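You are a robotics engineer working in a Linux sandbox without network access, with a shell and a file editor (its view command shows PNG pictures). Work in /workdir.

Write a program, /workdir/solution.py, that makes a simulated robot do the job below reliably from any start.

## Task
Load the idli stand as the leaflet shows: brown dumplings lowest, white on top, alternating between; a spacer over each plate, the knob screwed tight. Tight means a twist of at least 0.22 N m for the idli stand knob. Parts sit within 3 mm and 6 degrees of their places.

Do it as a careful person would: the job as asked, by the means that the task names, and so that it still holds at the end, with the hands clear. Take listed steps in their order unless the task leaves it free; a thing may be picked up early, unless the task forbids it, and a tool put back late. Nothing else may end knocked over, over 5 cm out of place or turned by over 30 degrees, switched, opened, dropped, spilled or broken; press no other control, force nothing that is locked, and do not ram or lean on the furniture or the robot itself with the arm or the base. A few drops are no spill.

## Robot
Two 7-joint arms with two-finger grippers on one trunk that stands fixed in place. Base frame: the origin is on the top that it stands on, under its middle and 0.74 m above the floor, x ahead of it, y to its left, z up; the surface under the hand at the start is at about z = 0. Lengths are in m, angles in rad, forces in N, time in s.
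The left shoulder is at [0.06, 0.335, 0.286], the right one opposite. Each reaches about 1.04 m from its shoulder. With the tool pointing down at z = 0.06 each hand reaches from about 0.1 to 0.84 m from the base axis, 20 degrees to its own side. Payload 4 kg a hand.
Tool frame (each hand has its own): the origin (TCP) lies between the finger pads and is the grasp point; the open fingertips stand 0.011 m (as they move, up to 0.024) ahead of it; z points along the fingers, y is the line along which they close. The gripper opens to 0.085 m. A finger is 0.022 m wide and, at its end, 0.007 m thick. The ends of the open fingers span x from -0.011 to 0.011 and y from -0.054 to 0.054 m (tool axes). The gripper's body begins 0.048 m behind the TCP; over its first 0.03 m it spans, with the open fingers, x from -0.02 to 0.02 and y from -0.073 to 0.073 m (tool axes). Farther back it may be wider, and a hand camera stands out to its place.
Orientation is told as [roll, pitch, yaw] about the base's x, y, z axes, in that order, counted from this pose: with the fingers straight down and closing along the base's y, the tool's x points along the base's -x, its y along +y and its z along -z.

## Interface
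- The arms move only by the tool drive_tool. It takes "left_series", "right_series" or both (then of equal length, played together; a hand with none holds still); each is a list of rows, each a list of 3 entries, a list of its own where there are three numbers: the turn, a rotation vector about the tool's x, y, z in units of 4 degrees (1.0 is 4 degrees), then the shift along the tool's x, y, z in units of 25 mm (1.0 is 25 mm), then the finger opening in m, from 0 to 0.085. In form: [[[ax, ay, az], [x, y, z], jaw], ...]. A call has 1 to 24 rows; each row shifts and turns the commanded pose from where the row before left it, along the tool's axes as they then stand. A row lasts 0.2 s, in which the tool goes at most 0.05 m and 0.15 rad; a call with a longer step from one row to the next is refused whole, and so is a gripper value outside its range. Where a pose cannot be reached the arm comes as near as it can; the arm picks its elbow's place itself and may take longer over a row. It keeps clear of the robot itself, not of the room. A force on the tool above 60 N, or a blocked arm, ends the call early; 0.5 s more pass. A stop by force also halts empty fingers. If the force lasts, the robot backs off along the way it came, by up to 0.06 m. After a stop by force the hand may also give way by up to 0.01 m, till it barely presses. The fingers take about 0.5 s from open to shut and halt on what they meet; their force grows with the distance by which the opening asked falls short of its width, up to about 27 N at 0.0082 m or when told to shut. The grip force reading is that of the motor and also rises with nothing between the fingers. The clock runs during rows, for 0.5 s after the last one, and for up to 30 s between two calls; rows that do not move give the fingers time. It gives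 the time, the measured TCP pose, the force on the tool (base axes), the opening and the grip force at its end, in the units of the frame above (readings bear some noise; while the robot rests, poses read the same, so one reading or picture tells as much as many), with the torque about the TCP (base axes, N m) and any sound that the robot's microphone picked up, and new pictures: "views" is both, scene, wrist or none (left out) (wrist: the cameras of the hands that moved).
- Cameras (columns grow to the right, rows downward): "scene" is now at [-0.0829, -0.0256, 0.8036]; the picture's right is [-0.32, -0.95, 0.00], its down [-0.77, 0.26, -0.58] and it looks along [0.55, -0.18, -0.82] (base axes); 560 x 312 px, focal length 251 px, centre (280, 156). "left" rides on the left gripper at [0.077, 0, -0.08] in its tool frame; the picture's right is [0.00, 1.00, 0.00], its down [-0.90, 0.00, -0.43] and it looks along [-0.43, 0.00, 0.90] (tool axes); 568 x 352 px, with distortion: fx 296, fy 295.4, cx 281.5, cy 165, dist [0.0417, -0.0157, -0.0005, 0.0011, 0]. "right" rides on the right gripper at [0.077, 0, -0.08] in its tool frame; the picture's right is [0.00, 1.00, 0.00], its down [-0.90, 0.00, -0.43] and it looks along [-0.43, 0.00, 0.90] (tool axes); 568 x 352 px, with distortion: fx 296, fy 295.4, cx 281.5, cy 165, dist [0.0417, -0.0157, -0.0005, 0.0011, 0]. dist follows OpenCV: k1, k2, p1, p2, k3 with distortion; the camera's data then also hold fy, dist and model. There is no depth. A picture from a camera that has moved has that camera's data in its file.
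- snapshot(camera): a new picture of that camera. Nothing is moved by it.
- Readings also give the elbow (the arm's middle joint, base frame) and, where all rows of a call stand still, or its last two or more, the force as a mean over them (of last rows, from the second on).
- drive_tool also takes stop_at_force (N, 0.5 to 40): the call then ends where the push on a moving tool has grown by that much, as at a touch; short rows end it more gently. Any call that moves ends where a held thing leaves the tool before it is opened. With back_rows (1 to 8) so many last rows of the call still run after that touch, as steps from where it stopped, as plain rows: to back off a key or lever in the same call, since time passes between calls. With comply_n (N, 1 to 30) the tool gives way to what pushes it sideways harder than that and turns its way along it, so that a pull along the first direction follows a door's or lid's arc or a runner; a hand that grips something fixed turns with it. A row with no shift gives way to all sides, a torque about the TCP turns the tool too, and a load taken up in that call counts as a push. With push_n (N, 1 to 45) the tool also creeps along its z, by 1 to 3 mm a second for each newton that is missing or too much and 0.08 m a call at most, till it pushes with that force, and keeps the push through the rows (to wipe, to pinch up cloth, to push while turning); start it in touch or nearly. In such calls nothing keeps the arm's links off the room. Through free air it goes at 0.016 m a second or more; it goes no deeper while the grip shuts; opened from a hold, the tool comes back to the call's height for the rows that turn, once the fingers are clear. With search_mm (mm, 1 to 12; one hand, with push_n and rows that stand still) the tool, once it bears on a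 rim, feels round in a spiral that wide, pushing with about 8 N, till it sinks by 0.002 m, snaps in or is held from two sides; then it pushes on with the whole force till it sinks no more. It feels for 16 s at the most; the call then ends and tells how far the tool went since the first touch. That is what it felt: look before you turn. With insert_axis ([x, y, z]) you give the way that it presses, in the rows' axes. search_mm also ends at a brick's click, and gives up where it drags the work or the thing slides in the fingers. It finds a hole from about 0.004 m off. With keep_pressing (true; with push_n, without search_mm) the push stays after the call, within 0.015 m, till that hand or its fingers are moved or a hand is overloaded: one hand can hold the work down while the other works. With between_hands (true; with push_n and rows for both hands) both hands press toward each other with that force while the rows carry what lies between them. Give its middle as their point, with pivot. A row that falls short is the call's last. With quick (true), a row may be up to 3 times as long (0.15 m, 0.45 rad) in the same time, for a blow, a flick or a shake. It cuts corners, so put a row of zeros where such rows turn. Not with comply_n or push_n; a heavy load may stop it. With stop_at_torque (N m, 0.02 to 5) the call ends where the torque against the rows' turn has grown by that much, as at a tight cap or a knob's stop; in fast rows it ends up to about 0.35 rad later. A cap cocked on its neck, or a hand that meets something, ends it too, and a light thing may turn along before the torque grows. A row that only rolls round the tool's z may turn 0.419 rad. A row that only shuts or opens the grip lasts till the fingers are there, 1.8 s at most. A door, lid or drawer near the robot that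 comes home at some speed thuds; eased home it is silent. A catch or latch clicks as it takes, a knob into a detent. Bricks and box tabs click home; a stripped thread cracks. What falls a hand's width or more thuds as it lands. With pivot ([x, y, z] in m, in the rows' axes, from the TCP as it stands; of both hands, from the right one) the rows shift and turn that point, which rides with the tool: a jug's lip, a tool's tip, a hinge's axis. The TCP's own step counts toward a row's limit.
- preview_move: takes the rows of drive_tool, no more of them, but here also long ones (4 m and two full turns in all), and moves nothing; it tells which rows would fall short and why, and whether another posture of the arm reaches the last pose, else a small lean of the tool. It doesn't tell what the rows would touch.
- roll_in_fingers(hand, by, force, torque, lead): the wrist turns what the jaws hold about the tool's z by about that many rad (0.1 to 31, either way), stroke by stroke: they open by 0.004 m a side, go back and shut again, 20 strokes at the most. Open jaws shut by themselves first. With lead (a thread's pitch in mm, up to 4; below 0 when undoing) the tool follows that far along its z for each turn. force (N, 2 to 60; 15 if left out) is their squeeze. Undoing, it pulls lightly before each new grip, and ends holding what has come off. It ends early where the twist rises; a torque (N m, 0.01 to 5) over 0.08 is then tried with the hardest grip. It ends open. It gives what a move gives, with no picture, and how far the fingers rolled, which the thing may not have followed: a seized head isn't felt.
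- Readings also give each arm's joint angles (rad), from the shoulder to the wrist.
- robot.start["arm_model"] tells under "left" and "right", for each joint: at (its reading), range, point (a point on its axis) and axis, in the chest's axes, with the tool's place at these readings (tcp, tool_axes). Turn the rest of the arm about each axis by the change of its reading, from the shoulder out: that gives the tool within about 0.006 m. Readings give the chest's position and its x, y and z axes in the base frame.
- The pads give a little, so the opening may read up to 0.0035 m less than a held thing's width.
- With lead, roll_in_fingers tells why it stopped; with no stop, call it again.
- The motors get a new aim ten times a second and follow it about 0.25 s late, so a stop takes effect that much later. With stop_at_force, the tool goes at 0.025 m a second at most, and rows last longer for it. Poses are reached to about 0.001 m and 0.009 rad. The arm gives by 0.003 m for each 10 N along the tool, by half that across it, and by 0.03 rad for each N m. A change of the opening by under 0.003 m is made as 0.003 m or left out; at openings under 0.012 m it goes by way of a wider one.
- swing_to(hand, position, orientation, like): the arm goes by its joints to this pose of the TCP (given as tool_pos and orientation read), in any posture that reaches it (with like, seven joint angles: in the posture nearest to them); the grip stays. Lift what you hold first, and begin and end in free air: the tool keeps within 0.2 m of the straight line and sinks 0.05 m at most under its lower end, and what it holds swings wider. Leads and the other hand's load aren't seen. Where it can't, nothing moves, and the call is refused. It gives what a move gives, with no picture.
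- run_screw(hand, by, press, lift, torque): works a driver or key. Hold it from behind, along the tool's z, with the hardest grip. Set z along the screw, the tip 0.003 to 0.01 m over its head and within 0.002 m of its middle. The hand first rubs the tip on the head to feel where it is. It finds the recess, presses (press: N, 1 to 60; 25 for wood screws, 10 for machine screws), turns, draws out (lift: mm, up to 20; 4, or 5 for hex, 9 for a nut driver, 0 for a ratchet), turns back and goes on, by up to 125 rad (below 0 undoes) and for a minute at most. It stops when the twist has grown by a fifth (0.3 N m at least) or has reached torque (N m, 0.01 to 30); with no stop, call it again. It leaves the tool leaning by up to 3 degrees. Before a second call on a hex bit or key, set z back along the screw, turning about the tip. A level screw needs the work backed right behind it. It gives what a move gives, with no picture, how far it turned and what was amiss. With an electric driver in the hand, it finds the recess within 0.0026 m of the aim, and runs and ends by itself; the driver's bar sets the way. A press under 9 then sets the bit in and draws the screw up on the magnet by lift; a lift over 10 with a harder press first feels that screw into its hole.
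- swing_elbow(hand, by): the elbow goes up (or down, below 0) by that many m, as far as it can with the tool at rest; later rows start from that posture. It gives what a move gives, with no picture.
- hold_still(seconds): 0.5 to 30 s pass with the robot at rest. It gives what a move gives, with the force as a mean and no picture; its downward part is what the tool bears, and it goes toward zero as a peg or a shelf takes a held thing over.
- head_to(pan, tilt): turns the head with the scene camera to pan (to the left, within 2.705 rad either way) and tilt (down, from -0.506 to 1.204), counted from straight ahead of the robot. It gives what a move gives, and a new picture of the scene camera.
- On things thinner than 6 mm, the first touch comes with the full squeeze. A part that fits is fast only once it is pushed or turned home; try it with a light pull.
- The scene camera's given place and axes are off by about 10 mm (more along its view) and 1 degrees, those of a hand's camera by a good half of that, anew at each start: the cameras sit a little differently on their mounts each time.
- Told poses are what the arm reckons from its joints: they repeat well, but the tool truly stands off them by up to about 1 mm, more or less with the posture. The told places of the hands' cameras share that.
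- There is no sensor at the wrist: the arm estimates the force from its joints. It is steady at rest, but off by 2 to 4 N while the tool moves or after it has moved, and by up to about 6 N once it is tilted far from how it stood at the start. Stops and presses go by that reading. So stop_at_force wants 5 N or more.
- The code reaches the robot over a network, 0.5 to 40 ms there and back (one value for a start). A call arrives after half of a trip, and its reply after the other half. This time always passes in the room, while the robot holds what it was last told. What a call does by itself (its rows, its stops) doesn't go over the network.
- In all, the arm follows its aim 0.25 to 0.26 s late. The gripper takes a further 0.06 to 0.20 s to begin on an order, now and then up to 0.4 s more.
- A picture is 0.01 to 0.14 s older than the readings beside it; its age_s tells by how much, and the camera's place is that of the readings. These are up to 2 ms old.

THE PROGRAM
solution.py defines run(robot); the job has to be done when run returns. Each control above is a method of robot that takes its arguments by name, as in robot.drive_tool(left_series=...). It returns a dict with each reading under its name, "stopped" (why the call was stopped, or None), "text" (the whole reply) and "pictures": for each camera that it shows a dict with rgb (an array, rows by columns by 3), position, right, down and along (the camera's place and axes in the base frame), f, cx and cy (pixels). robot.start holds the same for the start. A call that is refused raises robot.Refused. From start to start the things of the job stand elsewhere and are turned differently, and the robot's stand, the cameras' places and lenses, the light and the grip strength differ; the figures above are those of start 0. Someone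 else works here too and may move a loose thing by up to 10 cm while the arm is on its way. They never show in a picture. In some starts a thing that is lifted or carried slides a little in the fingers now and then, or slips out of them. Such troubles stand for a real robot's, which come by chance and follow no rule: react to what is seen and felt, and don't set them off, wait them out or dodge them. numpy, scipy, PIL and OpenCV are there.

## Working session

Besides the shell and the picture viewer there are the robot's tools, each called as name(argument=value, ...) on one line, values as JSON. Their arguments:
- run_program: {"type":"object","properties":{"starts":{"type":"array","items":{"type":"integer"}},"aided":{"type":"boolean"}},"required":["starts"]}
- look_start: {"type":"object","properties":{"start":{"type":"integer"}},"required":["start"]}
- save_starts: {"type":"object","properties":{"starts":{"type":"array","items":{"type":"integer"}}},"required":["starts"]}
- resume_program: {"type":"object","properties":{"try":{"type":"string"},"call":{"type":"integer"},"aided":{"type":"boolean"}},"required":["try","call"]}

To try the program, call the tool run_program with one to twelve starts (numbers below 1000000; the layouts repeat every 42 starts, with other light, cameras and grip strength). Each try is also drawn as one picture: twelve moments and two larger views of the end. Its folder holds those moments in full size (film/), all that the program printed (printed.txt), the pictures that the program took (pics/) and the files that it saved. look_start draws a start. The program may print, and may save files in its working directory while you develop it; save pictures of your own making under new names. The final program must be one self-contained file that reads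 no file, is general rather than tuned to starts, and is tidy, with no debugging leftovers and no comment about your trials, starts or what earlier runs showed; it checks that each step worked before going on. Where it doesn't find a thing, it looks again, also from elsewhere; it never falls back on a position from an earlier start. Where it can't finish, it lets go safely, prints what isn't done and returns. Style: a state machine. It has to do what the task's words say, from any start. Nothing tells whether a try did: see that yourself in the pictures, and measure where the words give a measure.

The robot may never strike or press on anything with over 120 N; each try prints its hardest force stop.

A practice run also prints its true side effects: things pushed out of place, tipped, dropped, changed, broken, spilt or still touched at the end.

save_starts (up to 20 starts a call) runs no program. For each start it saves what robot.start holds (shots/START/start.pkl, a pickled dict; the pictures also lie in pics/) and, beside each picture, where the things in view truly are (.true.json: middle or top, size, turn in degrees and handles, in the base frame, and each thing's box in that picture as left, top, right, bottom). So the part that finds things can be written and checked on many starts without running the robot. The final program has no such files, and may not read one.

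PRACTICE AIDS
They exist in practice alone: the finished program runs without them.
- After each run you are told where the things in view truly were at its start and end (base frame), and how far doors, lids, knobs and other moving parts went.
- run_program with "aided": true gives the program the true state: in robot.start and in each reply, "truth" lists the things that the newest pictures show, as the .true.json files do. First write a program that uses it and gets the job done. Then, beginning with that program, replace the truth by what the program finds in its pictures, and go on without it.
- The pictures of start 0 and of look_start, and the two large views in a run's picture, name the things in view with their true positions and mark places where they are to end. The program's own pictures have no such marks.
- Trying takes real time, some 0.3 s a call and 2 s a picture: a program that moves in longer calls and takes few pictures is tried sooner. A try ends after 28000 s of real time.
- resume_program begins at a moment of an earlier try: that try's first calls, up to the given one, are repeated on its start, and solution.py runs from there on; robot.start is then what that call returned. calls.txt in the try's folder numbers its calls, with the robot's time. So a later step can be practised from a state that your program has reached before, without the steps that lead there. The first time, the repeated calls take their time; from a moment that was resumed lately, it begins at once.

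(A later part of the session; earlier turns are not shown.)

```bash
cd /workdir; sed -n 293,515p src/m_job.py
```

```text
            raise Trouble("the pictures of the plate disagree")
        self.hand.mount = mount
        self.look_at_tray(world.tray.centre)
        return State.CHOOSE

    # ------------------------------------------------------------ deciding

    def candidates(self):
        """The loose parts that would do for the present step: any that lie on a plate, or else all."""
        world = self.world
        parts = [part for part in world.loose if part.kind is RECIPE[self.done].kind]
        strays = list(filter(world.on_stand, parts)) or list(filter(world.plate_under, parts))
        return sorted(strays or parts, key=lambda part: gap(part.at, self.goal().at))

    def workable(self, options):
        """The first of these transfers for which there is a free way; later ones after setbacks."""
        world, unlike = self.world, []
        for option in sorted(options, key=lambda option: option.cost + self.reluctance(option.side)):
            if all(option.side != other.side or travel_cost(option.pick_joints, other.pick_joints)
                   + travel_cost(option.place_joints, other.place_joints) > 0.8 for other in unlike):
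                unlike.append(option)
        unlike = [option for option in unlike if option.cost < unlike[0].cost + 4]
        skip = self.tries // 2 % max(len(unlike), 1)
        untried = (option for option in unlike[skip:] + unlike[:skip] if all(
            side != option.side or travel_cost(joints, option.pick_joints) > 0.4 for side, joints in self.cut_off))
        for option in islice(untried, 4):
            arm, part = world.arms[option.side], option.part
            position, axes = arm.forward(option.pick_joints)[:2]
            load = part.seen_from(position - world.hover(part), axes)
            if not route(arm, world.around(option.side), self.joints()[option.side], option.pick_joints, hand_balls(0.085)):
                self.cut_off.append((option.side, option.pick_joints))
            elif part.kind is STAND or route(
                    arm, world.around(option.side, [part]), option.pick_joints, option.place_joints,
                    np.vstack([hand_balls(part.kind.width), load.balls()]), axes.T @ UP):
                return option
        return None

    def first_workable(self, offers):
        """A workable transfer out of the first few of these lists of transfers that are not empty."""
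        return next(filter(None, map(self.workable, islice(filter(None, offers), 3))), None)

    def staging(self, part, goal=None):
        """A transfer that puts a part on a free spot, upright, and where it can be taken for a given goal."""
        world = self.world
        if part.upset:
            return self.workable(world.turnings(part, self.joints()))

        def leads_on(moved):
            onward = world.transfers(moved, goal, world.parked, [part])
            return bool(onward) and onward[0].cost < 5.5 and gap(moved.at, part.at) > 0.05

        spots = (Thing(part.kind, point, turn(2, part.yaw))
                 for point in world.free_spots(part, (part.at + (goal or part).at) / 2, 25))
        return self.first_workable(world.transfers(part, moved, self.joints())
                                   for moved in spots if goal is None or leads_on(moved))

    def stand_shift(self, points, ease):
        """A transfer that lifts the stand by its rod to the first of these points at which it can be built on."""
        world = self.world
        return self.first_workable(world.transfers(world.stand, Thing(STAND, point), self.joints(), world.stack)
                                   for point in points if world.has_room_at(point) and world.can_build_at(point, ease))

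    def clearing(self, part):
        """A transfer that takes a neighbour away from a part that no hand can get at."""
        world = self.world
        rims = {other: gap(other.middle, part.middle) - other.kind.radius for other in world.loose if other is not part}
        if not world.on_stand(part):
            rims[world.stand] = gap(world.stand.at, part.middle) - world.top().kind.radius
        for other in sorted((other for other in rims if rims[other] < 0.06), key=rims.get)[:3]:
            if other is world.stand:
                points = sorted(other.at + STAND_SHIFTS, key=lambda point: -gap(point, part.middle))
                plan = self.stand_shift(points[:len(points) // 4], 4.0)
            else:
                plan = self.staging(other)
            if plan:
                part.doubt = bool(part.kind.rests)
                return plan
        return None

    def preparation(self):
        """A transfer that is needed before building: the stand into reach, or a small part away from it."""
        world = self.world
        plan = not world.can_build_at(world.stand.at) and self.stand_shift(world.stand.at + STAND_SHIFTS, 2.0)
        if plan:
            return plan
        for part in world.loose:
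            if part.kind in (SPACER, KNOB) and not world.stays_in_reach(part):
                seat = Thing(part.kind, at_height(world.stand.at, COLLAR_TOP + TIER * (3 if part.kind is KNOB else 0.6)))
                plan = self.staging(part, seat)
                if plan:
                    return plan
        return None

    def choose(self):
        """Picks the next transfer: strays off the plates, toppled parts upright, then the recipe's step."""
        world = self.world
        if self.done == len(RECIPE):
            return State.FINISH
        if self.astray:
            return State.LOCATE
        if world.stand and any(part.doubt for part in world.loose):
            return State.INSPECT
        self.written_off = min(self.written_off, self.missing())
        if self.missing() > self.written_off or not world.stand or not self.candidates():
            return State.SEARCH
        goal, parts = self.goal(), [part for part in self.candidates() if not part.upset]
        self.cut_off = []
        in_the_way = [part for part in world.loose if part not in parts and (
            world.on_stand(part) or goal.kind is PLATE and world.plate_under(part))]
        if in_the_way:
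            plans = (self.staging(part) for part in in_the_way)
        elif parts and goal.kind.rests and np.linalg.norm(parts[0].at - goal.at) < SNUG[0]:
            world.loose.remove(parts[0])
            return State.CHECK
        else:
            plans = chain((self.staging(part) for part in world.loose if part.upset),
                          [self.preparation()] if self.done == 0 else [],
                          (self.workable(world.transfers(part, goal, self.joints())) for part in parts),
                          (self.staging(part, goal) for part in parts),
                          map(self.clearing, self.candidates()))
        self.plan = next(filter(None, plans), None)
        if self.plan is None:
            for part in in_the_way or self.candidates():
                self.forget(part)
            raise Trouble(f"no way found to place {RECIPE[self.done]}")
        if self.rig.hands[self.plan.side].mount is None:
            return State.CALIBRATE
        return State.AIM if self.plan.goal.kind is PLATE and self.building() else State.PICK

    # ------------------------------------------------------------ one transfer

    def aim(self):
        """Finds the rod from where the plate will be held, as the plate will hide it."""
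        self.travel(self.plan.side, self.plan.place_joints)
        self.expect_stand(self.hand.look())
        return State.PICK

    def expect_stand(self, view):
        """Follows the stand in a picture, which has to show it where the transfer under way leads."""
        self.astray = self.world.follow_stand(view) is None
        if self.astray or gap(self.goal().at, self.plan.goal.at) > 0.012:
            raise Trouble("the stand is not where it was")

    def sight_part(self, view, part):
        """A loose part as a picture from just above shows it, or None."""
        world = self.world
        if part is world.stand:
            return world.follow_stand(view) and part
        if part.upset:
            pointing = bearing((0, 0), part.axes[:, 2])
            return attitude([view], part, [(part.tilt, pointing + off * DEG) for off in (0, -7, 7)])
        accept = (lambda sighting: in_place(sighting, part)) if world.on_stand(part) else confirmed
        sighting = find_near(view, part, STANDING, accept, [other for other in world.things() if other is not part])
        if sighting is None and part.kind is BROWN and world.fallen:
            return attitude([view], part, [(0.0, 0.0)])
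        return sighting and sighting.thing

    def pick(self):
        """Looks at the part from above, takes it and lifts it."""
        world, plan = self.world, self.plan
        part, kind, planned = plan.part, plan.part.kind, plan.part.at.copy()
        self.travel(plan.side, plan.pick_joints)
        hand = self.hand
        view = hand.look()
        seen = self.sight_part(view, part)
        if seen is None:
            self.forget(part)
            self.observe(view)
            raise Trouble(f"the {kind.name} is not where it was")
        part.at, part.axes, part.credit = seen.at, seen.axes, 2
        if gap(part.at, planned) > 0.012 and not world.plate_under(part) and not world.on_stand(part):
            part.at[2] += world.ground(part.middle) - part.bottom
            part.doubt = world.fallen and bool(kind.rests)
        self.observe(view)
        free = world.approaches(plan.side, part, plan.pick_lean, np.array([plan.pick_heading]),
                                world.around(plan.side, world.mounted() if kind is STAND else [part]))
        if gap(part.at, planned) > 0.012 or not np.isfinite(free.cost).any():
            raise Trouble(f"the way down to the {kind.name} has to be planned anew")
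        grip = world.grip(part, plan.pick_heading, plan.pick_lean)
        hand.opening = kind.clear
        hand.move(grip + world.hover(part), tool_axes(plan.pick_heading, plan.pick_lean))
        hand.reach(grip + PLUMB_WAY * UP)
        hand.reach(grip, step=0.008, stop_at_force=7)
        self.take_hold(hand, kind, part.upset, part.upset and plan.place_lean == plan.pick_lean)
        hand.load = part.seen_from(*hand.pose)
        hand.load.at[1] -= hand.load.middle[1]
        self.fumbles = 0
        if part in world.loose:
            world.loose.remove(part)
        if kind is STAND:
            hand.rise(0.01)
            return State.SET_DOWN
        self.withdraw(part)
        return State.CARRY

    def withdraw(self, part):
        """Goes up from the grip on a part, with it or without."""
        grip, hover = self.hand.aim[0], self.world.hover(part)
        for offset in [PLUMB_WAY * UP, hover] if hover[:2].any() else [hover]:
            self.hand.move(grip + offset, step=0.015)

    @staticmethod
    def take_hold(hand, kind, toppled=False, askew=False):
        """Shuts the fingers on a part. The light hold on an upright dumpling may not be felt; a picture will tell."""
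        if kind not in DUMPLINGS:
            hand.grip(0.0)
            held = abs(hand.width - kind.width) < (0.011 if askew else 0.004)
        elif toppled:
            held = hand.close_in((0.034, 0.033, 0.032, 0.031, 0.030, 0.029), FIRM_HOLD)
        else:
            held = hand.close_in((0.034, 0.034, 0.033), SOFT_HOLD)
        if not held and (toppled or kind not in DUMPLINGS):
            raise Trouble(f"the fingers did not shut on the {kind.name}")

    def check_load(self, view):
        """Measures how the part sits in the fingers; False if it is not seen there."""
        hand, kind = self.hand, self.hand.load.kind
        if kind not in DUMPLINGS and abs(hand.width - kind.width) > 0.004:
            return False
        along = turn(2, bearing((0, 0), hand.pose[1][:, 1]))
        shifts = {PLATE: (0.003, 0.003), SPACER: (0.002, 0), KNOB: (0.0007, 0.004)}.get(kind, (0.001, 0.002))
        ways = freedom((0.0005, *shifts), (0.05, 0.02, 0.02) if kind is PLATE else (), along)
        fits = [fit(hand.close_up(view.picture), hand.held, ways, reach) for reach in (0.003, 0.008)]
```

```bash
cd /workdir; cat src/k_rig.py; cat src/a_head.py
```

```text
# ---------------------------------------------------------------- moving and looking

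ARM_GIVE = 0.0006           # m by which the commanded pose leads the tool for each N of push
SOFT_HOLD = 0.45            # N of grip force that empty fingers at rest do not read
FIRM_HOLD = 1.2             # N of grip force that hold a dumpling however it lies
MOTOR_RUNS = 4.0            # N of grip force that moving fingers may read
STILL = (np.zeros(3), np.zeros(3))


class Trouble(Exception):
    """A step did not go as planned; the state machine looks again and tries anew."""


def finger_hulls(opening):
    """Corner points, in the tool frame, of convex pieces that cover the fingers in a picture."""
    tip, half = fingertip(opening), opening / 2
    pad = [(x, half + y, tip - z) for x in (-0.0115, 0.0115) for y in (-0.0005, 0.008) for z in (-0.0005, 0.04)]
    link = [(x, y, z) for x in (-0.015, 0.015) for y, z in (
        (half + 0.002, tip - 0.022), (half + 0.016, tip - 0.018), (0.075, -0.055), (half + 0.002, -0.06))]
    return [np.array(piece) * (1, side, 1) for piece in (pad, link) for side in (-1, 1)]


class Hand:
    """One arm with its gripper and camera."""

    def __init__(self, rig, side):
        self.rig, self.side = rig, side
        self.arm = Arm(rig.robot.start, side)
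        self.mount = None       # the correction of the camera's told pose, once measured
        self.load = None        # the part that it holds, in the tool frame
        self.opening = 0.085
        self.aim = self.pose

    def reading(self, name):
        return np.array(self.rig.state[f"{self.side}_{name}"], float)

    @property
    def pose(self):
        return self.reading("tool_pos"), axes_from_angles(self.reading("orientation"))

    @property
    def joints(self):
        return self.reading("joint angles")

    @property
    def width(self):
        return float(self.reading("width"))

    @property
    def bears(self):
        """The downward force on the tool."""
        return -self.reading("ft_force")[2]

    @property
    def held(self):
        """The part that it holds, in the base frame."""
        return self.load.carried_to(*self.pose)

    def feels_load(self):
        """Whether the fingers press on something."""
        if self.load.kind in DUMPLINGS:
            return self.squeeze(self.opening)
        return self.width > 0.005 and self.reading("grasp_force") > 10

    def balls(self):
        return np.vstack([hand_balls(self.width)] + ([self.load.balls()] if self.load else []))

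    def play(self, rows, **options):
        """Drives rows of (turn, shift) in tool axes; returns why they were stopped, or None."""
        series = [[np.divide(spin, 4 * DEG).tolist(), np.divide(shift, 0.025).tolist(), self.opening]
                  for spin, shift in rows]
        stopped = None
        while series and not stopped:
            stopped = self.rig.call("drive_tool", **{f"{self.side}_series": series[:24]}, **options)["stopped"]
            series = series[24:]
        if stopped and self.load and "left the tool" in stopped:
            self.aim = self.pose
            raise Trouble(f"the {self.load.kind.name} slipped")
        return stopped

    def move(self, position, axes=None, step=0.025, **options):
        """Goes straight to a pose. Returns why the move was stopped, or None."""
        start, start_axes = self.aim
        axes = start_axes if axes is None else axes
        spin = rotation_vector(start_axes.T @ axes)
        count = max(1, int(np.ceil(max(np.linalg.norm(position - start) / step, np.linalg.norm(spin) / 0.1))))
        stopped = self.play([(spin / count, (position - start) / count @ start_axes @ rotation(spin * i / count))
                             for i in range(count)], **options)
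        there = np.linalg.norm(self.pose[0] - position) < 0.004 and not stopped
        self.aim = (np.array(position), axes) if there else self.pose
        return stopped

    def rise(self, height, **options):
        return self.move(self.aim[0] + height * UP, **options)

    def reach(self, target, axes=None, point=np.zeros(3), within=0.0006, **options):
        """Brings a point of the tool frame to a target, and corrects what the readings show to be left."""
        axes = self.aim[1] if axes is None else axes
        stopped = self.move(target - axes @ point, axes, **options)
        for tolerance in (0.012, 0.006, 0.004):
            error = target - self.pose[0] - self.pose[1] @ point
            if stopped or np.linalg.norm(error) > tolerance:
                raise Trouble(f"the {self.side} hand did not get there ({stopped or 'it fell short'})")
            if np.abs(error).max() < within:
                break
            stopped = self.move(self.aim[0] + 0.8 * error)

    def grip(self, opening):
        self.opening = float(opening)
        self.play([STILL] * 2)

    def squeeze(self, opening, least=SOFT_HOLD):
        """Closes on something soft and gives the fingers time to come to rest; whether they then feel it."""
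        self.opening = opening
        forces = []
        for count in (8, 2, 2, 2, 2):
            forces = [] if self.play([STILL] * count) else forces + [self.reading("grasp_force")]
            if len(forces) > 1 and least < max(forces) and max(forces[-2:]) < MOTOR_RUNS:
                return True
        return len(forces) > 2 and min(forces) > least

    def close_in(self, openings, least):
        """Tries these openings on something soft, by steps that cannot crush it, till the fingers feel it."""
        for opening in openings:
            self.grip(0.041)
            self.grip(0.0375)
            if self.squeeze(opening, least):
                return True
        return False

    def roll(self, angle, step=0.4, **options):
        """Turns about the tool's z, with any push built up first. Returns whether a rising twist stopped it."""
        count = int(np.ceil(abs(angle) / step))
        push = options.get("push_n", 0)
        still = [STILL] * (4 if push else 0)
        stopped = self.play(still + [(angle / count * UP, np.zeros(3)) for _ in range(count)], **options)
        position, axes = self.pose
        self.aim = (position if stopped else position + ARM_GIVE * push * axes[:, 2] if push else self.aim[0]), axes
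        return bool(stopped) and "torque" in stopped

    def roll_left(self, direction):
        """How far the wrist can still roll that way (+1 or -1) about the tool's z."""
        ends = np.sort(self.arm.limits[6] * self.arm.sign[6] * direction)
        return ends[1] - 0.15 - self.joints[6] * self.arm.sign[6] * direction

    def press_down(self, force):
        self.play([STILL] * 4, push_n=force, insert_axis=(-UP @ self.pose[1]).tolist())
        self.aim = self.pose[0] - ARM_GIVE * force * UP, self.aim[1]

    def nudge_down(self, force):
        """Presses down for a moment, then eases off."""
        before = self.pose[0][2]
        self.press_down(force)
        if self.pose[0][2] < before - 0.003:
            self.aim = self.pose[0], self.aim[1]
        else:
            self.rise(ARM_GIVE * force)

    def is_held_down(self, in_the_air):
        """Whether what the fingers hold resists a light pull; `in_the_air` is what the tool bears when it does not."""
        for _ in range(5):
            self.rise(0.003)
            if self.bears > in_the_air + 7:
                self.rise(-0.003)
                return True
        return False

    def swing(self, joints, splits=2):
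        """Goes to a posture by the joints; in halves where the whole is refused."""
        position, axes = self.arm.forward(joints)[:2]
        try:
            reply = self.rig.call("swing_to", hand=self.side, position=position.tolist(),
                                  orientation=angles_from_axes(axes).tolist(), like=joints.tolist())
        except Trouble:
            if not splits:
                raise
            for stop in ((self.joints + joints) / 2, joints):
                self.swing(stop, splits - 1)
            return
        self.aim = position, axes
        if reply["stopped"] or np.linalg.norm(self.pose[0] - position) > 0.008:
            self.aim = self.pose
            raise Trouble(f"the {self.side} arm's swing was stopped ({reply['stopped']})")

    def look(self):
        view = self.close_up(self.rig.robot.snapshot(camera=self.side)["pictures"][self.side])
        return self.rig.masked(view, self)

    def close_up(self, picture):
        """A picture of this hand's camera, in which only the fingers count as being in the way."""
        view, (position, axes) = View(picture, self.mount), self.pose
        for piece in finger_hulls(self.width):
            view.cover(position + piece @ axes.T)
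        return view


class Rig:
    """The robot: its two hands, its head and its latest readings."""

    def __init__(self, robot):
        self.robot = robot
        self.state = robot.start
        self.hands = {side: Hand(self, side) for side in SIDES}

    def call(self, name, **arguments):
        try:
            self.state = getattr(self.robot, name)(**arguments)
        except self.robot.Refused as refusal:
            raise Trouble(f"{name} was refused ({refusal})") from None
        return self.state

    def masked(self, view, carrier=None):
        """Marks where the robot itself shows in a picture taken by a hand or by the head."""
        view.cover(np.vstack([ring(TRUNK_FOOT[2], z, 16) for z in (0, TRUNK_FOOT[3])]))
        view.cover(TRUNK_BRACKET.world([(*corner * TRUNK_BRACKET.size, z) for z in (TRUNK_FOOT[3], BRACKET_TOP)
                                        for corner in np.array(list(product((-0.5, 0.5), repeat=2)))]))
        view.hide(np.array([(MAST_AT + MAST_SLOPE * z, 0, z, MAST_RADIUS) for z in np.arange(BRACKET_TOP, 0.7, 0.025)]))
        for hand in self.hands.values():
            view.hide(np.array([(*hand.arm.shoulder[:2], z, 0.05) for z in np.arange(0.02, 0.32, 0.04)]))
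            if hand is not carrier:
                view.hide(hand.arm.balls(hand.joints, hand_balls(hand.width)))
        return view

    def look_from_head(self, pan, tilt):
        return self.masked(View(self.call("head_to", pan=pan, tilt=tilt)["pictures"]["scene"]))

"""Loads the idli stand: three plates, a spacer and four dumplings on each, then the knob.

Layers, from the bottom up: geometry, arm model, obstacles, cameras and detectors, motion,
and the state machine (class Job) that works through the leaflet's steps.
Lengths are in metres and angles in radians, in the robot's base frame unless noted.
"""
from dataclasses import dataclass, field
from enum import Enum
from functools import cached_property
from itertools import chain, islice, product
from operator import attrgetter, itemgetter

import cv2
import numpy as np
from scipy import ndimage
from scipy.optimize import least_squares
from scipy.sparse.csgraph import dijkstra
from scipy.spatial import cKDTree
from scipy.spatial.transform import Rotation

SIDES = ("left", "right")
UP = np.array([0.0, 0.0, 1.0])
DEG = np.pi / 180


# ---------------------------------------------------------------- geometry

def wrap(angle, period=2 * np.pi):
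    return (angle + period / 2) % period - period / 2


def flat(heading):
    """Level unit vector(s) with the given heading."""
    return np.stack([np.cos(heading), np.sin(heading), np.zeros_like(heading)], -1)


def at_height(point, z):
    return np.array([point[0], point[1], z], float)


def gap(a, b):
    """Level distance between two points."""
    return float(np.hypot(a[0] - b[0], a[1] - b[1]))


def bearing(start, end):
    return float(np.arctan2(end[1] - start[1], end[0] - start[0]))


def turn(axis, angle):
    """Rotation matrices about the x (0), y (1) or z (2) axis."""
    angle = np.asarray(angle, float)
    i, j = (axis + 1) % 3, (axis + 2) % 3
    out = np.zeros(angle.shape + (3, 3))
    out[..., axis, axis] = 1
    out[..., i, i] = out[..., j, j] = np.cos(angle)
    out[..., j, i] = np.sin(angle)
    out[..., i, j] = -np.sin(angle)
    return out


def rotation(vector):
    return Rotation.from_rotvec(vector).as_matrix()


def rotation_vector(matrix):
    return Rotation.from_matrix(matrix).as_rotvec()


def tool_axes(heading, lean):
    """Fingers down, leaned toward the heading; a positive lean puts the camera on top."""
    return turn(2, heading) @ turn(1, np.pi - np.asarray(lean)) @ turn(2, np.pi)


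def ring(radius, z, count, phase=0.0):
    return radius * flat(phase + np.arange(count) * 2 * np.pi / count) + z * UP


FINGERS_DOWN = np.diag([-1.0, 1.0, -1.0])


def axes_from_angles(angles):
    return Rotation.from_euler("xyz", angles).as_matrix() @ FINGERS_DOWN


def angles_from_axes(axes):
    return Rotation.from_matrix(axes @ FINGERS_DOWN).as_euler("xyz")
```

```bash
cd /workdir; cat src/h_world.py
```

```text
# ---------------------------------------------------------------- what stands where

HEADINGS = np.arange(36) * 10 * DEG
TRUNK_FOOT, TRUNK_NECK = (0.0, 0.0, 0.056, 0.05), (0.0, 0.0, 0.046, 0.10)
TRUNK_BRACKET = Patch(np.array([-0.028, 0.0, 0.0]), 0.0, np.array([0.208, 0.064]))
BRACKET_BOTTOM, BRACKET_TOP = 0.08, 0.114
MAST_AT, MAST_SLOPE, MAST_RADIUS = 0.031, -0.258, 0.026     # its middle is at x = MAST_AT + MAST_SLOPE * z
HEAD = (-0.11, 0.0, 0.80, 0.14)
CAMERA = np.array([0.077, 0.0, -0.08])
BETWEEN_FINGERS = turn(1, -21 * DEG) @ UP       # lines of sight in the tool frame
PAST_LOAD = [turn(1, -9 * DEG) @ turn(0, side * 30 * DEG) @ UP for side in (-1, 1)]
PLUMB_WAY = 0.03                                # so much of the way down to a part is always plumb
TIPPING = (-42 * DEG, 66 * DEG)                 # the widest leans near the table
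SUPPLY = {PLATE: 3, SPACER: 3, KNOB: 1, BROWN: 6, WHITE: 6}


def opposite(side):
    return SIDES[1 - SIDES.index(side)]


@dataclass
class Transfer:
    """One way to take a part and put it somewhere else."""
    cost: float
    side: str
    part: Thing
    goal: Thing
    pick_heading: float
    pick_lean: float
    place_lean: float
    pick_joints: np.ndarray
    place_joints: np.ndarray


class World:
    """The program's picture of the table, and the planning that rests on it."""

    def __init__(self, arms):
        self.arms = arms
        self.table = self.leaflet = self.tray = self.stand = None
        self.loose = []         # parts that lie about
        self.stack = []         # parts that are on the stand
        self.parked = {}        # side: joint angles at which that arm waits
        self.fallen = False     # whether a part may have fallen
        self.mirages = []       # what looked like a fallen part, and was none

    def things(self):
        return self.loose + self.stack + ([self.stand] if self.stand else [])

    def mounted(self):
        """The stand and all that is on it, in its place or not."""
        return [self.stand, *self.stack, *filter(self.on_stand, self.loose)] if self.stand else []

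    def top(self):
        """The highest plate on the stand, or the bare stand."""
        return next((part for part in reversed(self.mounted()) if part.kind is PLATE), self.stand)

    def lacking(self, kind):
        return SUPPLY[kind] - sum(part.kind is kind for part in self.loose + self.stack)

    def on_stand(self, part):
        return part.kind is not STAND and part.bottom > 0.015

    def plate_under(self, part):
        """The plate that a small part lies on or over, or None."""
        plates = [plate for plate in [self.top()] + self.loose if plate and plate.kind is PLATE and part.kind.rests]
        return next((plate for plate in plates
                     if gap(part.middle, plate.at) < PLATE.radius - 0.006 and part.middle[2] > plate.at[2]), None)

    def overhung(self, part):
        """Whether a part lies so close to the stand that it could not be lifted past the plates."""
        return (self.top().kind is PLATE and part is not self.stand and not self.on_stand(part)
                and gap(part.middle, self.stand.at) < PLATE.radius + part.kind.radius)

    def ground(self, point):
        """The height of the table or the tray at a point."""
        return TRAY_FLOOR if point is not None and self.tray and self.tray.inset(point) > 0 else 0.0

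    def floor(self, part):
        """The height of what a fallen part would lie on."""
        plate = self.plate_under(part)
        if plate is None:
            return self.ground(part.middle)
        in_well = min(gap(part.middle, well_of(plate, index)) for index in range(4)) < 0.012
        return plate.at[2] + (WELL_FLOOR if in_well else PLATE_FACE)

    def deck(self, part):
        """The height that the fingers stay above beside a part."""
        if part.kind is STAND:
            return max(other.at[2] + other.kind.height for other in self.mounted()) + 0.0015
        plate = self.plate_under(part)
        return (plate.at[2] + PLATE_FACE if plate else part.bottom) + 0.0025

    # ------------------------------------------------------------ keeping up to date

    def follow_stand(self, view, new_plate=None, slack=0.0):
        """Finds the stand, its top plate or one just put on; the stack follows a shift of more than `slack`."""
        top = new_plate or self.top()
        if top is None:
            sighting = next((s for s in spot(view, STAND, lambda _: 0.0) if self.table.inset(s.thing.at) > 0), None)
            self.stand = sighting and sighting.thing
            return sighting
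        sighting = find_near(view, top, STACKED if top.kind is PLATE else STANDING, lambda s: in_place(s, top),
                             [part for part in self.loose if part.kind is PLATE and not self.on_stand(part)])
        if sighting is None:
            return None
        if gap(sighting.thing.at, top.at) >= (slack if view.trusted and sighting.shown > 0.5 else 0.012):
            self.shift_stand(top.at, sighting.thing.at,
                             sighting.thing.yaw - top.yaw if sighting.holes and not new_plate else 0.0)
        return sighting

    def shift_stand(self, old, new, angle=0.0):
        """Takes the stand and all that is on it from one point to another, turning it about that point."""
        old, new, spin = at_height(old, 0), at_height(new, 0), turn(2, angle)
        for part in self.mounted():
            part.at, part.axes = new + spin @ (part.at - old), spin @ part.axes

    def observe(self, view):
        """Brings everything up to date with a picture taken by an empty hand."""
        x, y = self.leaflet.size / 2 + 0.004
        view.cover(self.leaflet.world([(a, b, z) for a in np.linspace(-x, x, 9) for b, z in (
            (-y, 0), (y, 0), (LEAFLET_LEAN / 2 - y, LEAFLET_HEIGHT / 2), (LEAFLET_LEAN - y, LEAFLET_HEIGHT))]))
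        sighting = self.follow_stand(view)
        if self.stand:
            cover_rod(view, self.stand)
            if sighting and self.top().kind is PLATE:
                self.find_fallen(view, self.top())
            for part in self.stack + [self.stand]:
                view.cover(part.place(part.skin(24)))
        missed = [part for part in self.loose if not self.refit(view, part) and plainly_shows(view, part)]
        for kind, count in SUPPLY.items():
            if sum(part.kind is kind for part in self.stack) < count:
                self.loose += [Thing(kind, s.thing.at, s.thing.axes, self.fallen and bool(kind.rests))
                               for s in spot(view, kind, self.ground)
                               if (kind is PLATE or s.shown > 0.7 and not self.plate_under(s.thing))
                               and self.is_new(view, s.thing)]
        for part in missed:
            part.credit -= 1
            if part.credit < 0 or self.lacking(part.kind) < 0:
                self.loose.remove(part)
        self.find_fallen(view)

    def refit(self, view, part):
        """Corrects a loose part's place by a picture; False if the picture does not bear it out."""
        if self.on_stand(part) or part.upset or not view.shows(view.project(part.middle)):
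            return True
        sighting = fit(view, part, reach=0.005 if view.trusted else 0.012)
        if confirmed(sighting):
            part.credit = min(part.credit + 1, 2)
            if view.trusted and sighting.shown > 0.55:
                part.at, part.axes = sighting.thing.at, sighting.thing.axes
        return confirmed(sighting)

    def is_new(self, view, part):
        """Whether a part seen fairly from above is none of the known things, and lies where a part can lie."""
        known = self.loose + [other for other in self.mirages if other.kind is part.kind]
        if self.on_stand(part):
            known += [other for other in self.stack if other.at[2] >= self.top().at[2]]
        on_rim = part.kind is BROWN and not self.on_stand(part) and -0.009 < self.tray.inset(part.middle) < 0.013
        return (self.table.inset(part.at) > 0 and gap(part.at, TRUNK_FOOT) > TRUNK_FOOT[2] + 0.01 and not on_rim
                and gap(view.origin, part.at) < 1.5 * (view.origin - part.at) @ UP
                and all(gap(part.middle, other.middle) > 0.024 for other in known))

    def find_fallen(self, view, plate=None):
        """Notes missing parts however they lie: on the given plate of the stand, or else round the stand."""
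        for kind in SUPPLY:
            if not (self.fallen and kind.rests and self.lacking(kind) > 0):
                continue
            z = plate.at[2] + WELL_FLOOR if plate else 0.0
            wells = [view.project(well_of(plate, index) + kind.waist * UP) for index in range(4 if plate else 0)]
            for pixel in blobs(view, kind, z) + [pixel for pixel in wells if coloured_like(view, kind, pixel, z)]:
                floor = self.floor(resting(kind, view.onto([pixel], z + kind.waist)[0], z))
                guess = resting(kind, view.onto([pixel], floor + kind.waist)[0], floor)
                part = abs(floor - z) < 0.015 and self.is_new(view, guess) and attitude([view], guess)
                if part and self.is_new(view, part):
                    self.loose.append(Thing(kind, at_height(part.middle, floor), doubt=True))

    # ------------------------------------------------------------ obstacles

    def obstacles(self, other_arm=None, without=()):
        """Everything but the given things; `other_arm` is the (side, joints) of the resting arm."""
        found = Obstacles()
        found.posts += [TRUNK_FOOT, TRUNK_NECK]
        found.balls.append(HEAD)
        found.add_box(TRUNK_BRACKET, BRACKET_TOP, 0.0, bottom=BRACKET_BOTTOM)
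        found.add_solid(Patch(np.zeros(3), 0.0, np.zeros(2)), [
            (normal, (MAST_AT, 0, 0)) for normal in ((1, 0, -MAST_SLOPE), (-1, 0, MAST_SLOPE), (0, 1, 0), (0, -1, 0))],
            MAST_RADIUS)
        shoulders = self.table.local([arm.shoulder for arm in self.arms.values()])
        for normal, edge in (((0, 1, 0), self.table.size[1] / 2 - 0.01), ((1, 0, 0), self.table.size[0] / 2 + 0.02),
                             ((-1, 0, 0), self.table.size[0] / 2 + 0.02)):
            wall = np.multiply(normal, max(edge, (shoulders @ normal).max() + 0.11))
            found.add_solid(self.table, [(np.negative(normal), wall)], 0.0)
        found.add_box(self.leaflet, LEAFLET_HEIGHT, 0.006 if self.stand else 0.025, LEAFLET_LEAN)
        if self.stand is None:
            found.add_box(self.table, ROD_TOP, 0.0)
        if self.tray:
            found.add_box(self.tray, TRAY_FLOOR, 0.0)
            for axis in (0, 1):
                for sign in (-1, 1):
                    size, middle = self.tray.size.copy(), np.zeros(3)
                    size[axis], middle[axis] = 0.008, sign * (size[axis] / 2 - 0.004)
                    found.add_box(Patch(self.tray.world(middle), self.tray.heading, size), TRAY_RIM, 0.0)
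        for thing in self.things():
            if thing not in without:
                found.posts += thing.posts()
        if other_arm:
            arm = self.arms[other_arm[0]]
            found.posts += own_column(arm)
            position, axes, elbow, wrist = arm.forward(other_arm[1])
            coarse = np.array([(0.01, 0, z, 0.085) for z in (-0.04, -0.11, -0.18, -0.25)])
            found.balls += list(np.vstack([arm.link_balls(elbow, wrist), carried(coarse, position, axes)])
                                + [0, 0, 0, 0.02])
        return found

    def around(self, side, without=()):
        """The obstacles for one arm while the other one is parked."""
        other = opposite(side)
        return self.obstacles((other, self.parked[other]), without)

    def choose_parking(self):
        """Folds each arm high over its base, turned as far outward as the walls allow."""
        obstacles = self.obstacles()
        for side, arm in self.arms.items():
            outward = np.sign(arm.shoulder[1]) * np.arange(-0.3, 1.21, 0.1)
            joints = np.array([(pan, lift, 0, 1.55 - lift, 0, 1.6, 0)
                               for pan in outward for lift in (-0.15, 0.05, -0.35)]) * arm.sign
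            room = arm_clearance(arm, obstacles, joints, hand_balls(0.085))
            away = joints[:, 0] * arm.sign[0] * np.sign(arm.shoulder[1])
            self.parked[side] = joints[np.argmax(np.minimum(room, 0.08) + 0.02 * away - 0.01 * joints[:, 1])]

    def free_spots(self, part, near, count):
        """Some places with room for this part, the nearest to a point first; for a dumpling, the tray's first."""
        points = level_grid(near, 0.6, 0.025).reshape(-1, 3)
        radius = part.kind.radius + 0.05
        obstacles = self.obstacles(without=[part])
        obstacles.posts += [post for arm in self.arms.values() for post in own_column(arm)]
        obstacles.posts.append((*self.stand.at[:2], PLATE.radius + 0.06, ROD_TOP))
        rims = points[:, None] + np.vstack([ring(radius - 0.01, 0.012, 16), ring(radius / 2, 0.012, 8)])
        free = obstacles.clearance(np.concatenate([rims, np.full(rims.shape[:2] + (1,), 0.01)], -1)) > 0
        free &= self.table.inset(points) > radius + 0.03
        others = np.array([thing.middle for thing in self.things() if thing is not part])
        on_tray = (self.tray.inset(points) > 0.035) & (part.kind in DUMPLINGS) & (
            np.linalg.norm((points[:, None] - others)[..., :2], axis=-1).min(1) > 0.055)
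        points[on_tray, 2] = TRAY_FLOOR
        order = np.argsort(np.linalg.norm(points - at_height(near, 0), axis=1) - on_tray)
        spots = []
        for point in points[order[(free | on_tray)[order]]]:
            if len(spots) < count and all(gap(point, other) > 0.06 for other in spots):
                spots.append(point)
        return spots

    # ------------------------------------------------------------ planning

    def viewpoints(self, side, point, distance, leans, sight=BETWEEN_FINGERS, balls=None):
        """(cost, joints) of the postures from which a hand's camera has a point on a given line of sight."""
        options, obstacles = [], self.around(side)
        for lean in np.multiply(leans, DEG):
            axes = tool_axes(HEADINGS, lean)
            positions = point - axes @ (CAMERA + distance * sight)
            rated = postures(self.arms[side], obstacles, positions[:, None], axes,
                             hand_balls(0.085) if balls is None else balls, room=0.025)
            slant = np.arccos(np.clip(-UP @ axes[0] @ sight, -1, 1))
            options += [(cost + 2 * slant, joints) for cost, joints
                        in zip(rated.cost.ravel(), rated.joints.reshape(-1, 7)) if np.isfinite(cost)]
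        return options

    def in_sight(self, side, joints, part):
        """Whether nothing stands between a part and a hand's camera in this posture."""
        position, axes = self.arms[side].forward(joints)[:2]
        line = np.linspace(part.middle, position + axes @ CAMERA, 20)[3:]
        return self.obstacles(without=[part]).clearance(np.c_[line, np.full(len(line), 0.008)]) > 0

    def hover(self, part):
        """From the grip on a part to where the hand stands first: above it, and clear of the trunk's bracket."""
        if self.on_stand(part):
            return max(ROD_TOP + 0.025 - part.at[2], 0.07) * UP
        return 0.09 * UP + 0.05 * flat(bearing((0, 0), part.at)) * (TRUNK_BRACKET.inset(part.at) > -0.045)

    def grip(self, part, heading, lean):
        """Where the TCP goes to hold a part: a toppled one by its middle, and clear of what it lies on."""
        kind = part.kind
        if part.upset:
            point = part.middle - tool_axes(heading, lean)[..., 2] * (fingertip(kind.width) - 0.3 * kind.radius)
        else:
            point = part.at + grip_offset(kind, heading, lean)
        point[..., 2] = np.maximum(point[..., 2], self.deck(part) + finger_drop(kind, lean))
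        return point

    def approaches(self, side, part, lean, headings, obstacles):
        """Rates the ways down to the grip on a part."""
        rises = np.vstack([np.zeros(3), np.linspace(PLUMB_WAY * UP, self.hover(part), 4)])
        return postures(self.arms[side], obstacles, self.grip(part, headings, lean)[:, None] + rises,
                        tool_axes(headings, lean), hand_balls(part.kind.clear))

    def keyed(self, goal):
        """Whether it matters how the part is turned at this goal."""
        return goal.kind is PLATE and self.on_stand(goal) and goal.at[2] > COLLAR_TOP + TIER / 2

    def has_room_at(self, point):
        """Whether the stand, as far as it is loaded, could be put at this point."""
        radius = PLATE.radius if self.stack else STAND.radius
        return (self.tray.inset(point) < -STAND.radius - 0.006 and self.leaflet.inset(point) < -PLATE.radius
                and self.table.inset(point) > PLATE.radius
                and all(gap(point, part.middle) > radius + part.kind.radius + 0.004 for part in self.loose))

    def can_build_at(self, point, ease=4.0):
        """Whether a hand could stand plumb over a stand at this point, to screw the knob on."""
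        knob = Thing(KNOB, at_height(point, ROD_TOP))
        return any(self.approaches(side, knob, 0.0, HEADINGS[::3], self.around(side, self.mounted())).cost.min() < ease
                   for side in SIDES)

    def stays_in_reach(self, part):
        """Whether a part could still be taken with all plates on the stand."""
        if gap(part.at, self.stand.at) > 0.17:
            return True
        for side in SIDES:
            obstacles = self.around(side, [part])
            obstacles.posts.append((*self.stand.at[:2], PLATE.radius, ROD_TOP - 0.015))
            for lean in np.multiply(part.kind.leans[:1 if part.kind is KNOB else 4], DEG):
                if self.approaches(side, part, lean, HEADINGS, obstacles).cost.min() < 3:
                    return True
        return False

    def transfers(self, part, goal, joints, without=()):
        """The ways to bring a part to a goal, the best first; `joints` is how the arms stand."""
        if self.overhung(part):
            return []
        options = []
        shift = goal.yaw - part.yaw if self.keyed(goal) else 0.0
        leans = (0,) if part.kind is KNOB and self.on_stand(goal) else part.kind.leans
        for side in SIDES:
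            obstacles = self.around(side, [part, *without])
            for rank, lean in enumerate(np.multiply(leans, DEG)):
                if options and 0.25 * rank > min(option.cost for option in options):
                    break
                pick = self.approaches(side, part, lean, HEADINGS, obstacles)
                if not np.isfinite(pick.cost).any():
                    continue
                place = self.approaches(side, goal, lean, HEADINGS + shift, obstacles)
                first, second = pick.joints.reshape(-1, 7), place.joints.reshape(-1, 7)
                total = (0.25 * rank + pick.cost.reshape(-1, 1) + place.cost.reshape(1, -1)
                         + 0.1 * travel_cost(first, joints[side])[:, None]
                         + 0.3 * travel_cost(first[:, None], second[None]))
                total = finite(total)
                steps = np.arange(len(first)) // 2
                if self.keyed(goal):
                    total[(steps[:, None] - steps) % (len(HEADINGS) // 4) != 0] = np.inf
                for i in np.argsort(total.min(1))[:3]:
                    j = total[i].argmin()
                    if np.isfinite(total[i, j]):
                        options.append(Transfer(total[i, j], side, part, goal, HEADINGS[steps[i]],
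                                                lean, lean, first[i], second[j]))
        return sorted(options, key=attrgetter("cost"))

    def turnings(self, part, joints):
        """The ways to put a toppled part on a free spot, the best first.

        Where the fingers can shut across its axis, the wrist tips it toward upright on the way.
        """
        if self.overhung(part):
            return []
        options, pointing = [], bearing((0, 0), part.axes[:, 2])
        goals = [Thing(part.kind, point, doubt=True) for point in self.free_spots(part, part.middle, 14)]
        skews = np.array([0, -15, 15, -35, 35, -55, 55, -72, 72, 90]) * DEG
        tips = part.tilt * ((np.abs(skews) < 40 * DEG) | (part.tilt > 150 * DEG))
        for side in SIDES:
            obstacles, picks = self.around(side, [part]), []
            for way, lean in product((1, -1), np.linspace(*TIPPING, 10)):
                headings = pointing + skews + np.pi * (way < 0)
                rated = self.approaches(side, part, lean, headings, obstacles)
                after = np.clip(lean + way * tips, *TIPPING)
                costs = rated.cost + (4 * np.maximum(part.tilt - np.abs(after - lean) - 10 * DEG, 0)
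                                      + 3 * np.sin(part.tilt) * np.abs(skews))[:, None]
                i, flip = np.unravel_index(costs.argmin(), costs.shape)
                if np.isfinite(costs[i, flip]):
                    picks.append((costs[i, flip], headings[i], lean, after[i], rated.joints[i, flip]))
            for (cost, heading, lean, after, first), goal in product(sorted(picks, key=itemgetter(0))[:4], goals):
                rated = self.approaches(side, goal, after, HEADINGS[::2], obstacles)
                total = finite(rated.cost + 0.3 * travel_cost(rated.joints, first))
                if np.isfinite(total.min()):
                    whole = cost + total.min() + 0.1 * travel_cost(first, joints[side])
                    options.append(Transfer(whole, side, part, goal, heading, lean, after,
                                            first, rated.joints.reshape(-1, 7)[total.argmin()]))
        return sorted(options, key=attrgetter("cost"))


def cover_rod(view, stand):
    view.cover(stand.place(np.vstack([ring(ROD_RADIUS + 0.001, z, 12) for z in (COLLAR_TOP, ROD_TOP)])))


def plainly_shows(view, part):
    """Whether a picture would have to show the part if it were there."""
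    return (view.scale_at(part.middle) > 650 and (view.origin - part.middle) @ UP > gap(view.origin, part.at)
            and view.shows(view.project(part.place(1.15 * part.skin(12)))).mean() > (0.7 if part.kind is PLATE else 0.9))
```

```bash
cd /workdir; ls runs | tail -8; cut -c1-220 runs/060*/log.txt | tail -90
```

```text
055_start67
055_start68
055_start69
055_start70
057_start64
058_start64
059_start64
060_start64
inspect [81] looks 8-10 t877 r92 brown dumpling [824.2 266.8  12. ] [ 0.2 -0.2 -0.5] tilt0/0
choose [89] looks 11-10 t877 r92 #10 plate right lean 61/61 cost 2.3 from [1002.   -67.8    0. ] to [440.7 157.4 110. ] -> AIM
aim [89] looks 11-11 t894 r99 top err [ 0.2 -0.2  0. ] yaw-0.3 tilt0/0
   part err [ 0.1 -0.4  0. ] yaw-0.1 tilt0/0
   hold 0.0211 21.6
   load 14 True before [ 0.2 -0.8  2.1] yaw-4.9 tilt0/1 after [-0.  -0.2  0.2] yaw0.2 tilt1/1 w 0.0209 21.8
carry [104] looks 13-14 t920 r118 top err [ 0.2 -0.2  0. ] yaw-0.3 tilt0/0
     * 114 drive_tool stopped in row 6 (right hand): the force on the tool changed by as much as   [441.5 143.  147.5] F [0.7, -0.4, 1.8] Tz -0.03 w 0.0209 21.4
thread [109] looks 15-14 t932 r126 plate/spacer [441.4 142.4 224.7]
check [117] looks 15-15 t932 r128 goal-truth [ 0.2 -0.2 -0. ] yaw-0.0 tilt0/0 top [ 0.2 -0.2 -0. ] yaw-0.0 tilt0/0
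pick [118] looks 16-16 TROUBLE the spacer is not where it was []
recover [123] looks 17-16 t954 r137 
choose [126] looks 17-16 t954 r137 #11 spacer left lean 61/61 cost -6.7 from [220.1 102.9   0. ] to [506.8 263.6   0. ] -> INSPECT
inspect [126] looks 17-19 t976 r151 spacer [219.4 101.7   9. ] [ 0.4 -0.3  0. ] tilt0/0
choose [134] looks 20-19 t976 r153 #11 spacer left lean 40/40 cost 2.1 from [219.4 101.7   0. ] to [440.2 157.8 136. ] -> PICK
   part err [ 0.5 -0.   0. ] tilt0/0
   hold 0.0216 21.3
   load 21 True before [-0.   0.6 -0.4] tilt0/0 after [-0.1  0.4 -0.4] tilt0/0 w 0.0216 22.1
carry [145] looks 21-21 t1006 r169 top err [ 0.2 -0.2 -0. ] yaw-0.0 tilt0/0
     * 149 drive_tool stopped in row 3 (left hand): the force on the tool changed by as much as w  [436.6 151.8 190.2] F [-0.3, -1.7, -1.5] Tz -0.08 w 0.0216 21.9
     * 154 drive_tool stopped in row 5 (left hand): the force on the tool changed by as much as w  [436.3 151.4 179.7] F [-1.1, 1.5, 1.4] Tz -0.08 w 0.0216 22.0
     * 160 drive_tool stopped in row 6 (left hand): the force on the tool changed by as much as w  [436.1 151.7 179.7] F [0.3, 0.6, 1.0] Tz 0.05 w 0.0216 21.4
     * 167 drive_tool stopped in row 6 (left hand): the force on the tool changed by as much as w  [436.1 151.6 179.8] F [-0.5, 0.4, -0.6] Tz -0.02 w 0.0216 21.3
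     * 175 drive_tool stopped in row 5 (left hand): the force on the tool changed by as much as w  [436.2 151.3 179.7] F [-0.3, -1.5, 0.7] Tz 0.06 w 0.0216 21.6
     * 182 drive_tool stopped in row 6 (left hand): the force on the tool changed by as much as w  [436.3 151.7 179.8] F [1.0, -0.7, 0.2] Tz 0.15 w 0.0216 21.4
     * 189 drive_tool stopped in row 3 (left hand): the force on the tool changed by as much as w  [436.4 149.8 190.9] F [0.0, -2.0, 1.0] Tz 0.14 w 0.0216 21.6
     * 192 drive_tool stopped in row 6 (left hand): the force on the tool changed by as much as w  [435.6 152.7 179.9] F [0.8, -0.9, 1.3] Tz 0.18 w 0.0216 21.8
     * 197 drive_tool stopped in row 6 (left hand): the force on the tool changed by as much as w  [435.4 152.3 179.8] F [0.0, -2.3, 0.6] Tz 0.12 w 0.0216 21.5
     * 205 drive_tool stopped in row 6 (left hand): the force on the tool changed by as much as w  [435.7 152.  179.8] F [-0.7, -1.7, -1.1] Tz -0.19 w 0.0216 21.5
     * 211 drive_tool stopped in row 6 (left hand): the force on the tool changed by as much as w  [436.  152.  179.6] F [-0.7, -1.5, 1.3] Tz -0.07 w 0.0216 22.1
     * 217 drive_tool stopped in row 6 (left hand): the force on the tool changed by as much as w  [435.3 152.  179.5] F [1.6, -1.4, 1.4] Tz 0.07 w 0.0216 22.3
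     * 223 drive_tool stopped in row 6 (left hand): the force on the tool changed by as much as w  [436.  152.  179.7] F [-0.8, 0.5, -0.5] Tz -0.06 w 0.0216 22.2
     * 229 drive_tool stopped in row 3 (left hand): the force on the tool changed by as much as w  [435.  151.1 190.6] F [1.2, -1.3, 0.8] Tz 0.18 w 0.0216 21.7
     * 234 drive_tool stopped in row 1 (left hand): the force on the tool changed by as much as w  [436.3 152.4 164.1] F [-0.4, 0.1, 0.8] Tz -0.04 w 0.0216 22.2
thread [147] looks 22-21 t1093 r239 plate/spacer [435.7 152.5 233.9]
check [237] looks 22-22 t1093 r241 goal-truth [1.5 0.5 0. ] tilt0/0 top [ 0.5  0.5 -0. ] yaw-0.3 tilt0/0
choose [238] looks 23-22 t1093 r243 #12 white dumpling left lean 0/0 cost 3.0 from [272.3 -44.4   4. ] to [430.4 203.4 112. ] -> PICK
   part err [ 0.6 -0.6 -0.5] tilt0/0
   hold 0.0344 0.6
   load 24 True before [ 0.5 -0.8  0.3] tilt0/0 after [ 0.9 -0.9 -0.3] tilt0/0 w 0.0344 0.2
carry [250] looks 24-24 t1120 r257 top err [ 0.   0.2 -0. ] yaw-0.1 tilt0/0
   seen off [ 0.5 -0. ] 0.5 sup 0.96 shown 1.00 pleats 0.39
check [260] looks 26-26 t1128 r264 goal-truth [-0.1  0.1  0.5] tilt0/0 top [ 0.1  0.2 -0. ] yaw-0.2 tilt0/0 INWELL 0.4
   part err [ 0.   1.4 -1.5] tilt0/0
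   hold 0.0356 21.6
tucked at [0.5 0.2 0. ] 0.09322626807428004
choose [284] looks 28-27 t1178 r292 #13 knob left lean 66/66 cost -10.0 from [278.  179.4  -0. ] to [506.9 263.9   0. ] -> SEARCH
search [284] looks 28-30 t1188 r302 lacking [0, 0, 0, 0, 0]
choose [290] looks 31-30 t1188 r302 #13 knob left lean 66/66 cost -10.0 from [278.  179.4  -0. ] to [506.9 263.9   0. ] -> INSPECT
inspect [290] looks 31-33 t1202 r314 dismissed knob [481.6 163.9 131.5] [ -8.4 -76.1 110.5] tilt0/0
choose [297] looks 34-33 t1202 r314 #13 knob left lean 66/66 cost -10.0 from [278.  179.4  -0. ] to [506.9 263.9   0. ] -> SEARCH
search [297] looks 34-36 t1219 r328 lacking [0, 0, 0, 0, 0]
choose [303] looks 37-36 t1219 r328 #13 knob left lean 66/66 cost -10.0 from [278.  179.4  -0. ] to [506.9 263.9   0. ] -> INSPECT
inspect [303] looks 37-39 t1236 r340 knob [490.3 239.8  19.5] [ 0.3 -0.2 -1.5] tilt0/0
choose [311] looks 40-39 t1236 r343 #13 stand left lean 47/47 cost 0.2 from [439.6 158.3   0. ] to [422.  115.8   0. ] -> PICK
   part err [ 1.5 -0.6  0. ] tilt0/0
   hold 0.0076 21.9
     * 321 drive_tool stopped in row 2 (left hand): the held thing left the tool; the commanded p  [425.2 124.3 190.4] F [-2.9, 2.7, -2.2] Tz 0.55 w 0.0 16.6
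set_down [320] looks 41-40 TROUBLE the stand slipped []
   load 41 False before [-0.9 -2.6 53.4] tilt0/0 after [-0.9 -2.6 53.4] tilt0/0 w 0.0 16.3
recover [321] looks 41-41 t1264 r360 
choose [324] looks 42-41 t1264 r360 #13 stand left lean 47/47 cost 0.2 from [440.5 157.4   0. ] to [422.  115.8   0. ] -> INSPECT
inspect [324] looks 42-44 t1286 r374 knob [489.9 239.6  19.5] n/a
choose [333] looks 45-44 t1286 r379 #13 stand left lean 47/47 cost 0.4 from [440.5 157.4   0. ] to [422.9 114.9   0. ] -> PICK
pick [333] looks 45-45 TROUBLE the way down to the stand has to be planned anew []
recover [337] looks 46-45 t1313 r391 
choose [340] looks 46-45 t1313 r391 #13 stand left lean 47/47 cost 0.4 from [422.8 115.8   0. ] to [422.9 114.9   0. ] -> INSPECT
inspect [340] looks 46-48 t1333 r407 knob [490.  239.3  19.5] n/a
choose [347] looks 49-48 t1333 r407 #13 knob left lean 0/0 cost 0.9 from [490.  239.3   0. ] to [422.8 115.8 154. ] -> PICK
   part err [-1.  -0.9 -1.5] tilt0/0
   hold 0.0356 21.7
   load 50 True before [-0.6  0.6 -1.5] tilt0/0 after [-0.1  1.1 -0.4] tilt0/0 w 0.0356 21.9
carry [355] looks 50-50 t1354 r421 top err [ 0.6  0.2 -0. ] yaw0.1 tilt0/0
     * 366 drive_tool stopped in row 4 (left hand): the force on the tool changed by as much as w  [422.7 116.1 192.3] F [-0.7, 0.3, 2.0] Tz 0.08 w 0.0356 22.2
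screw [359] looks 51-51 t1374 r443 2nd top err [-0.1  0.  -0. ] yaw0.0 tilt0/0
   hold 0.0351 21.4
   hold 0.0356 21.9
   hold 0.0356 21.6
   hold 0.0356 21.8
   hold 0.0356 21.6
   hold 0.0351 22.2
   hold 0.0356 21.7
   hold 0.0356 21.4
     * 427 drive_tool stopped in row 6 (left hand): the torque grew by the amount asked; the comm  [423.  115.9 185.2] F [-2.9, 1.2, -1.9] Tz 0.06 w 0.0356 21.3
   hold 0.036 22.3
     * 433 drive_tool stopped in row 7 (left hand): the torque grew by the amount asked; the comm  [422.2 115.8 186.2] F [-1.7, 1.0, 0.0] Tz -0.09 w 0.0356 22.0
tighten [371] looks 52-51 t1526 r578 
check [436] looks 52-52 t1526 r581 goal-truth [ 1.3 -0.4 -1.5] tilt0/0 top [ 0.3 -0.4 -0. ] yaw0.2 tilt0/0
choose [437] looks 53-52 t1526 r581 #14 knob left lean 0/0 cost 0.9 from [489.  239.1   0. ] to [422.8 115.8 154. ] -> FINISH
finish [437] looks 53-52 t1535 r584 
```

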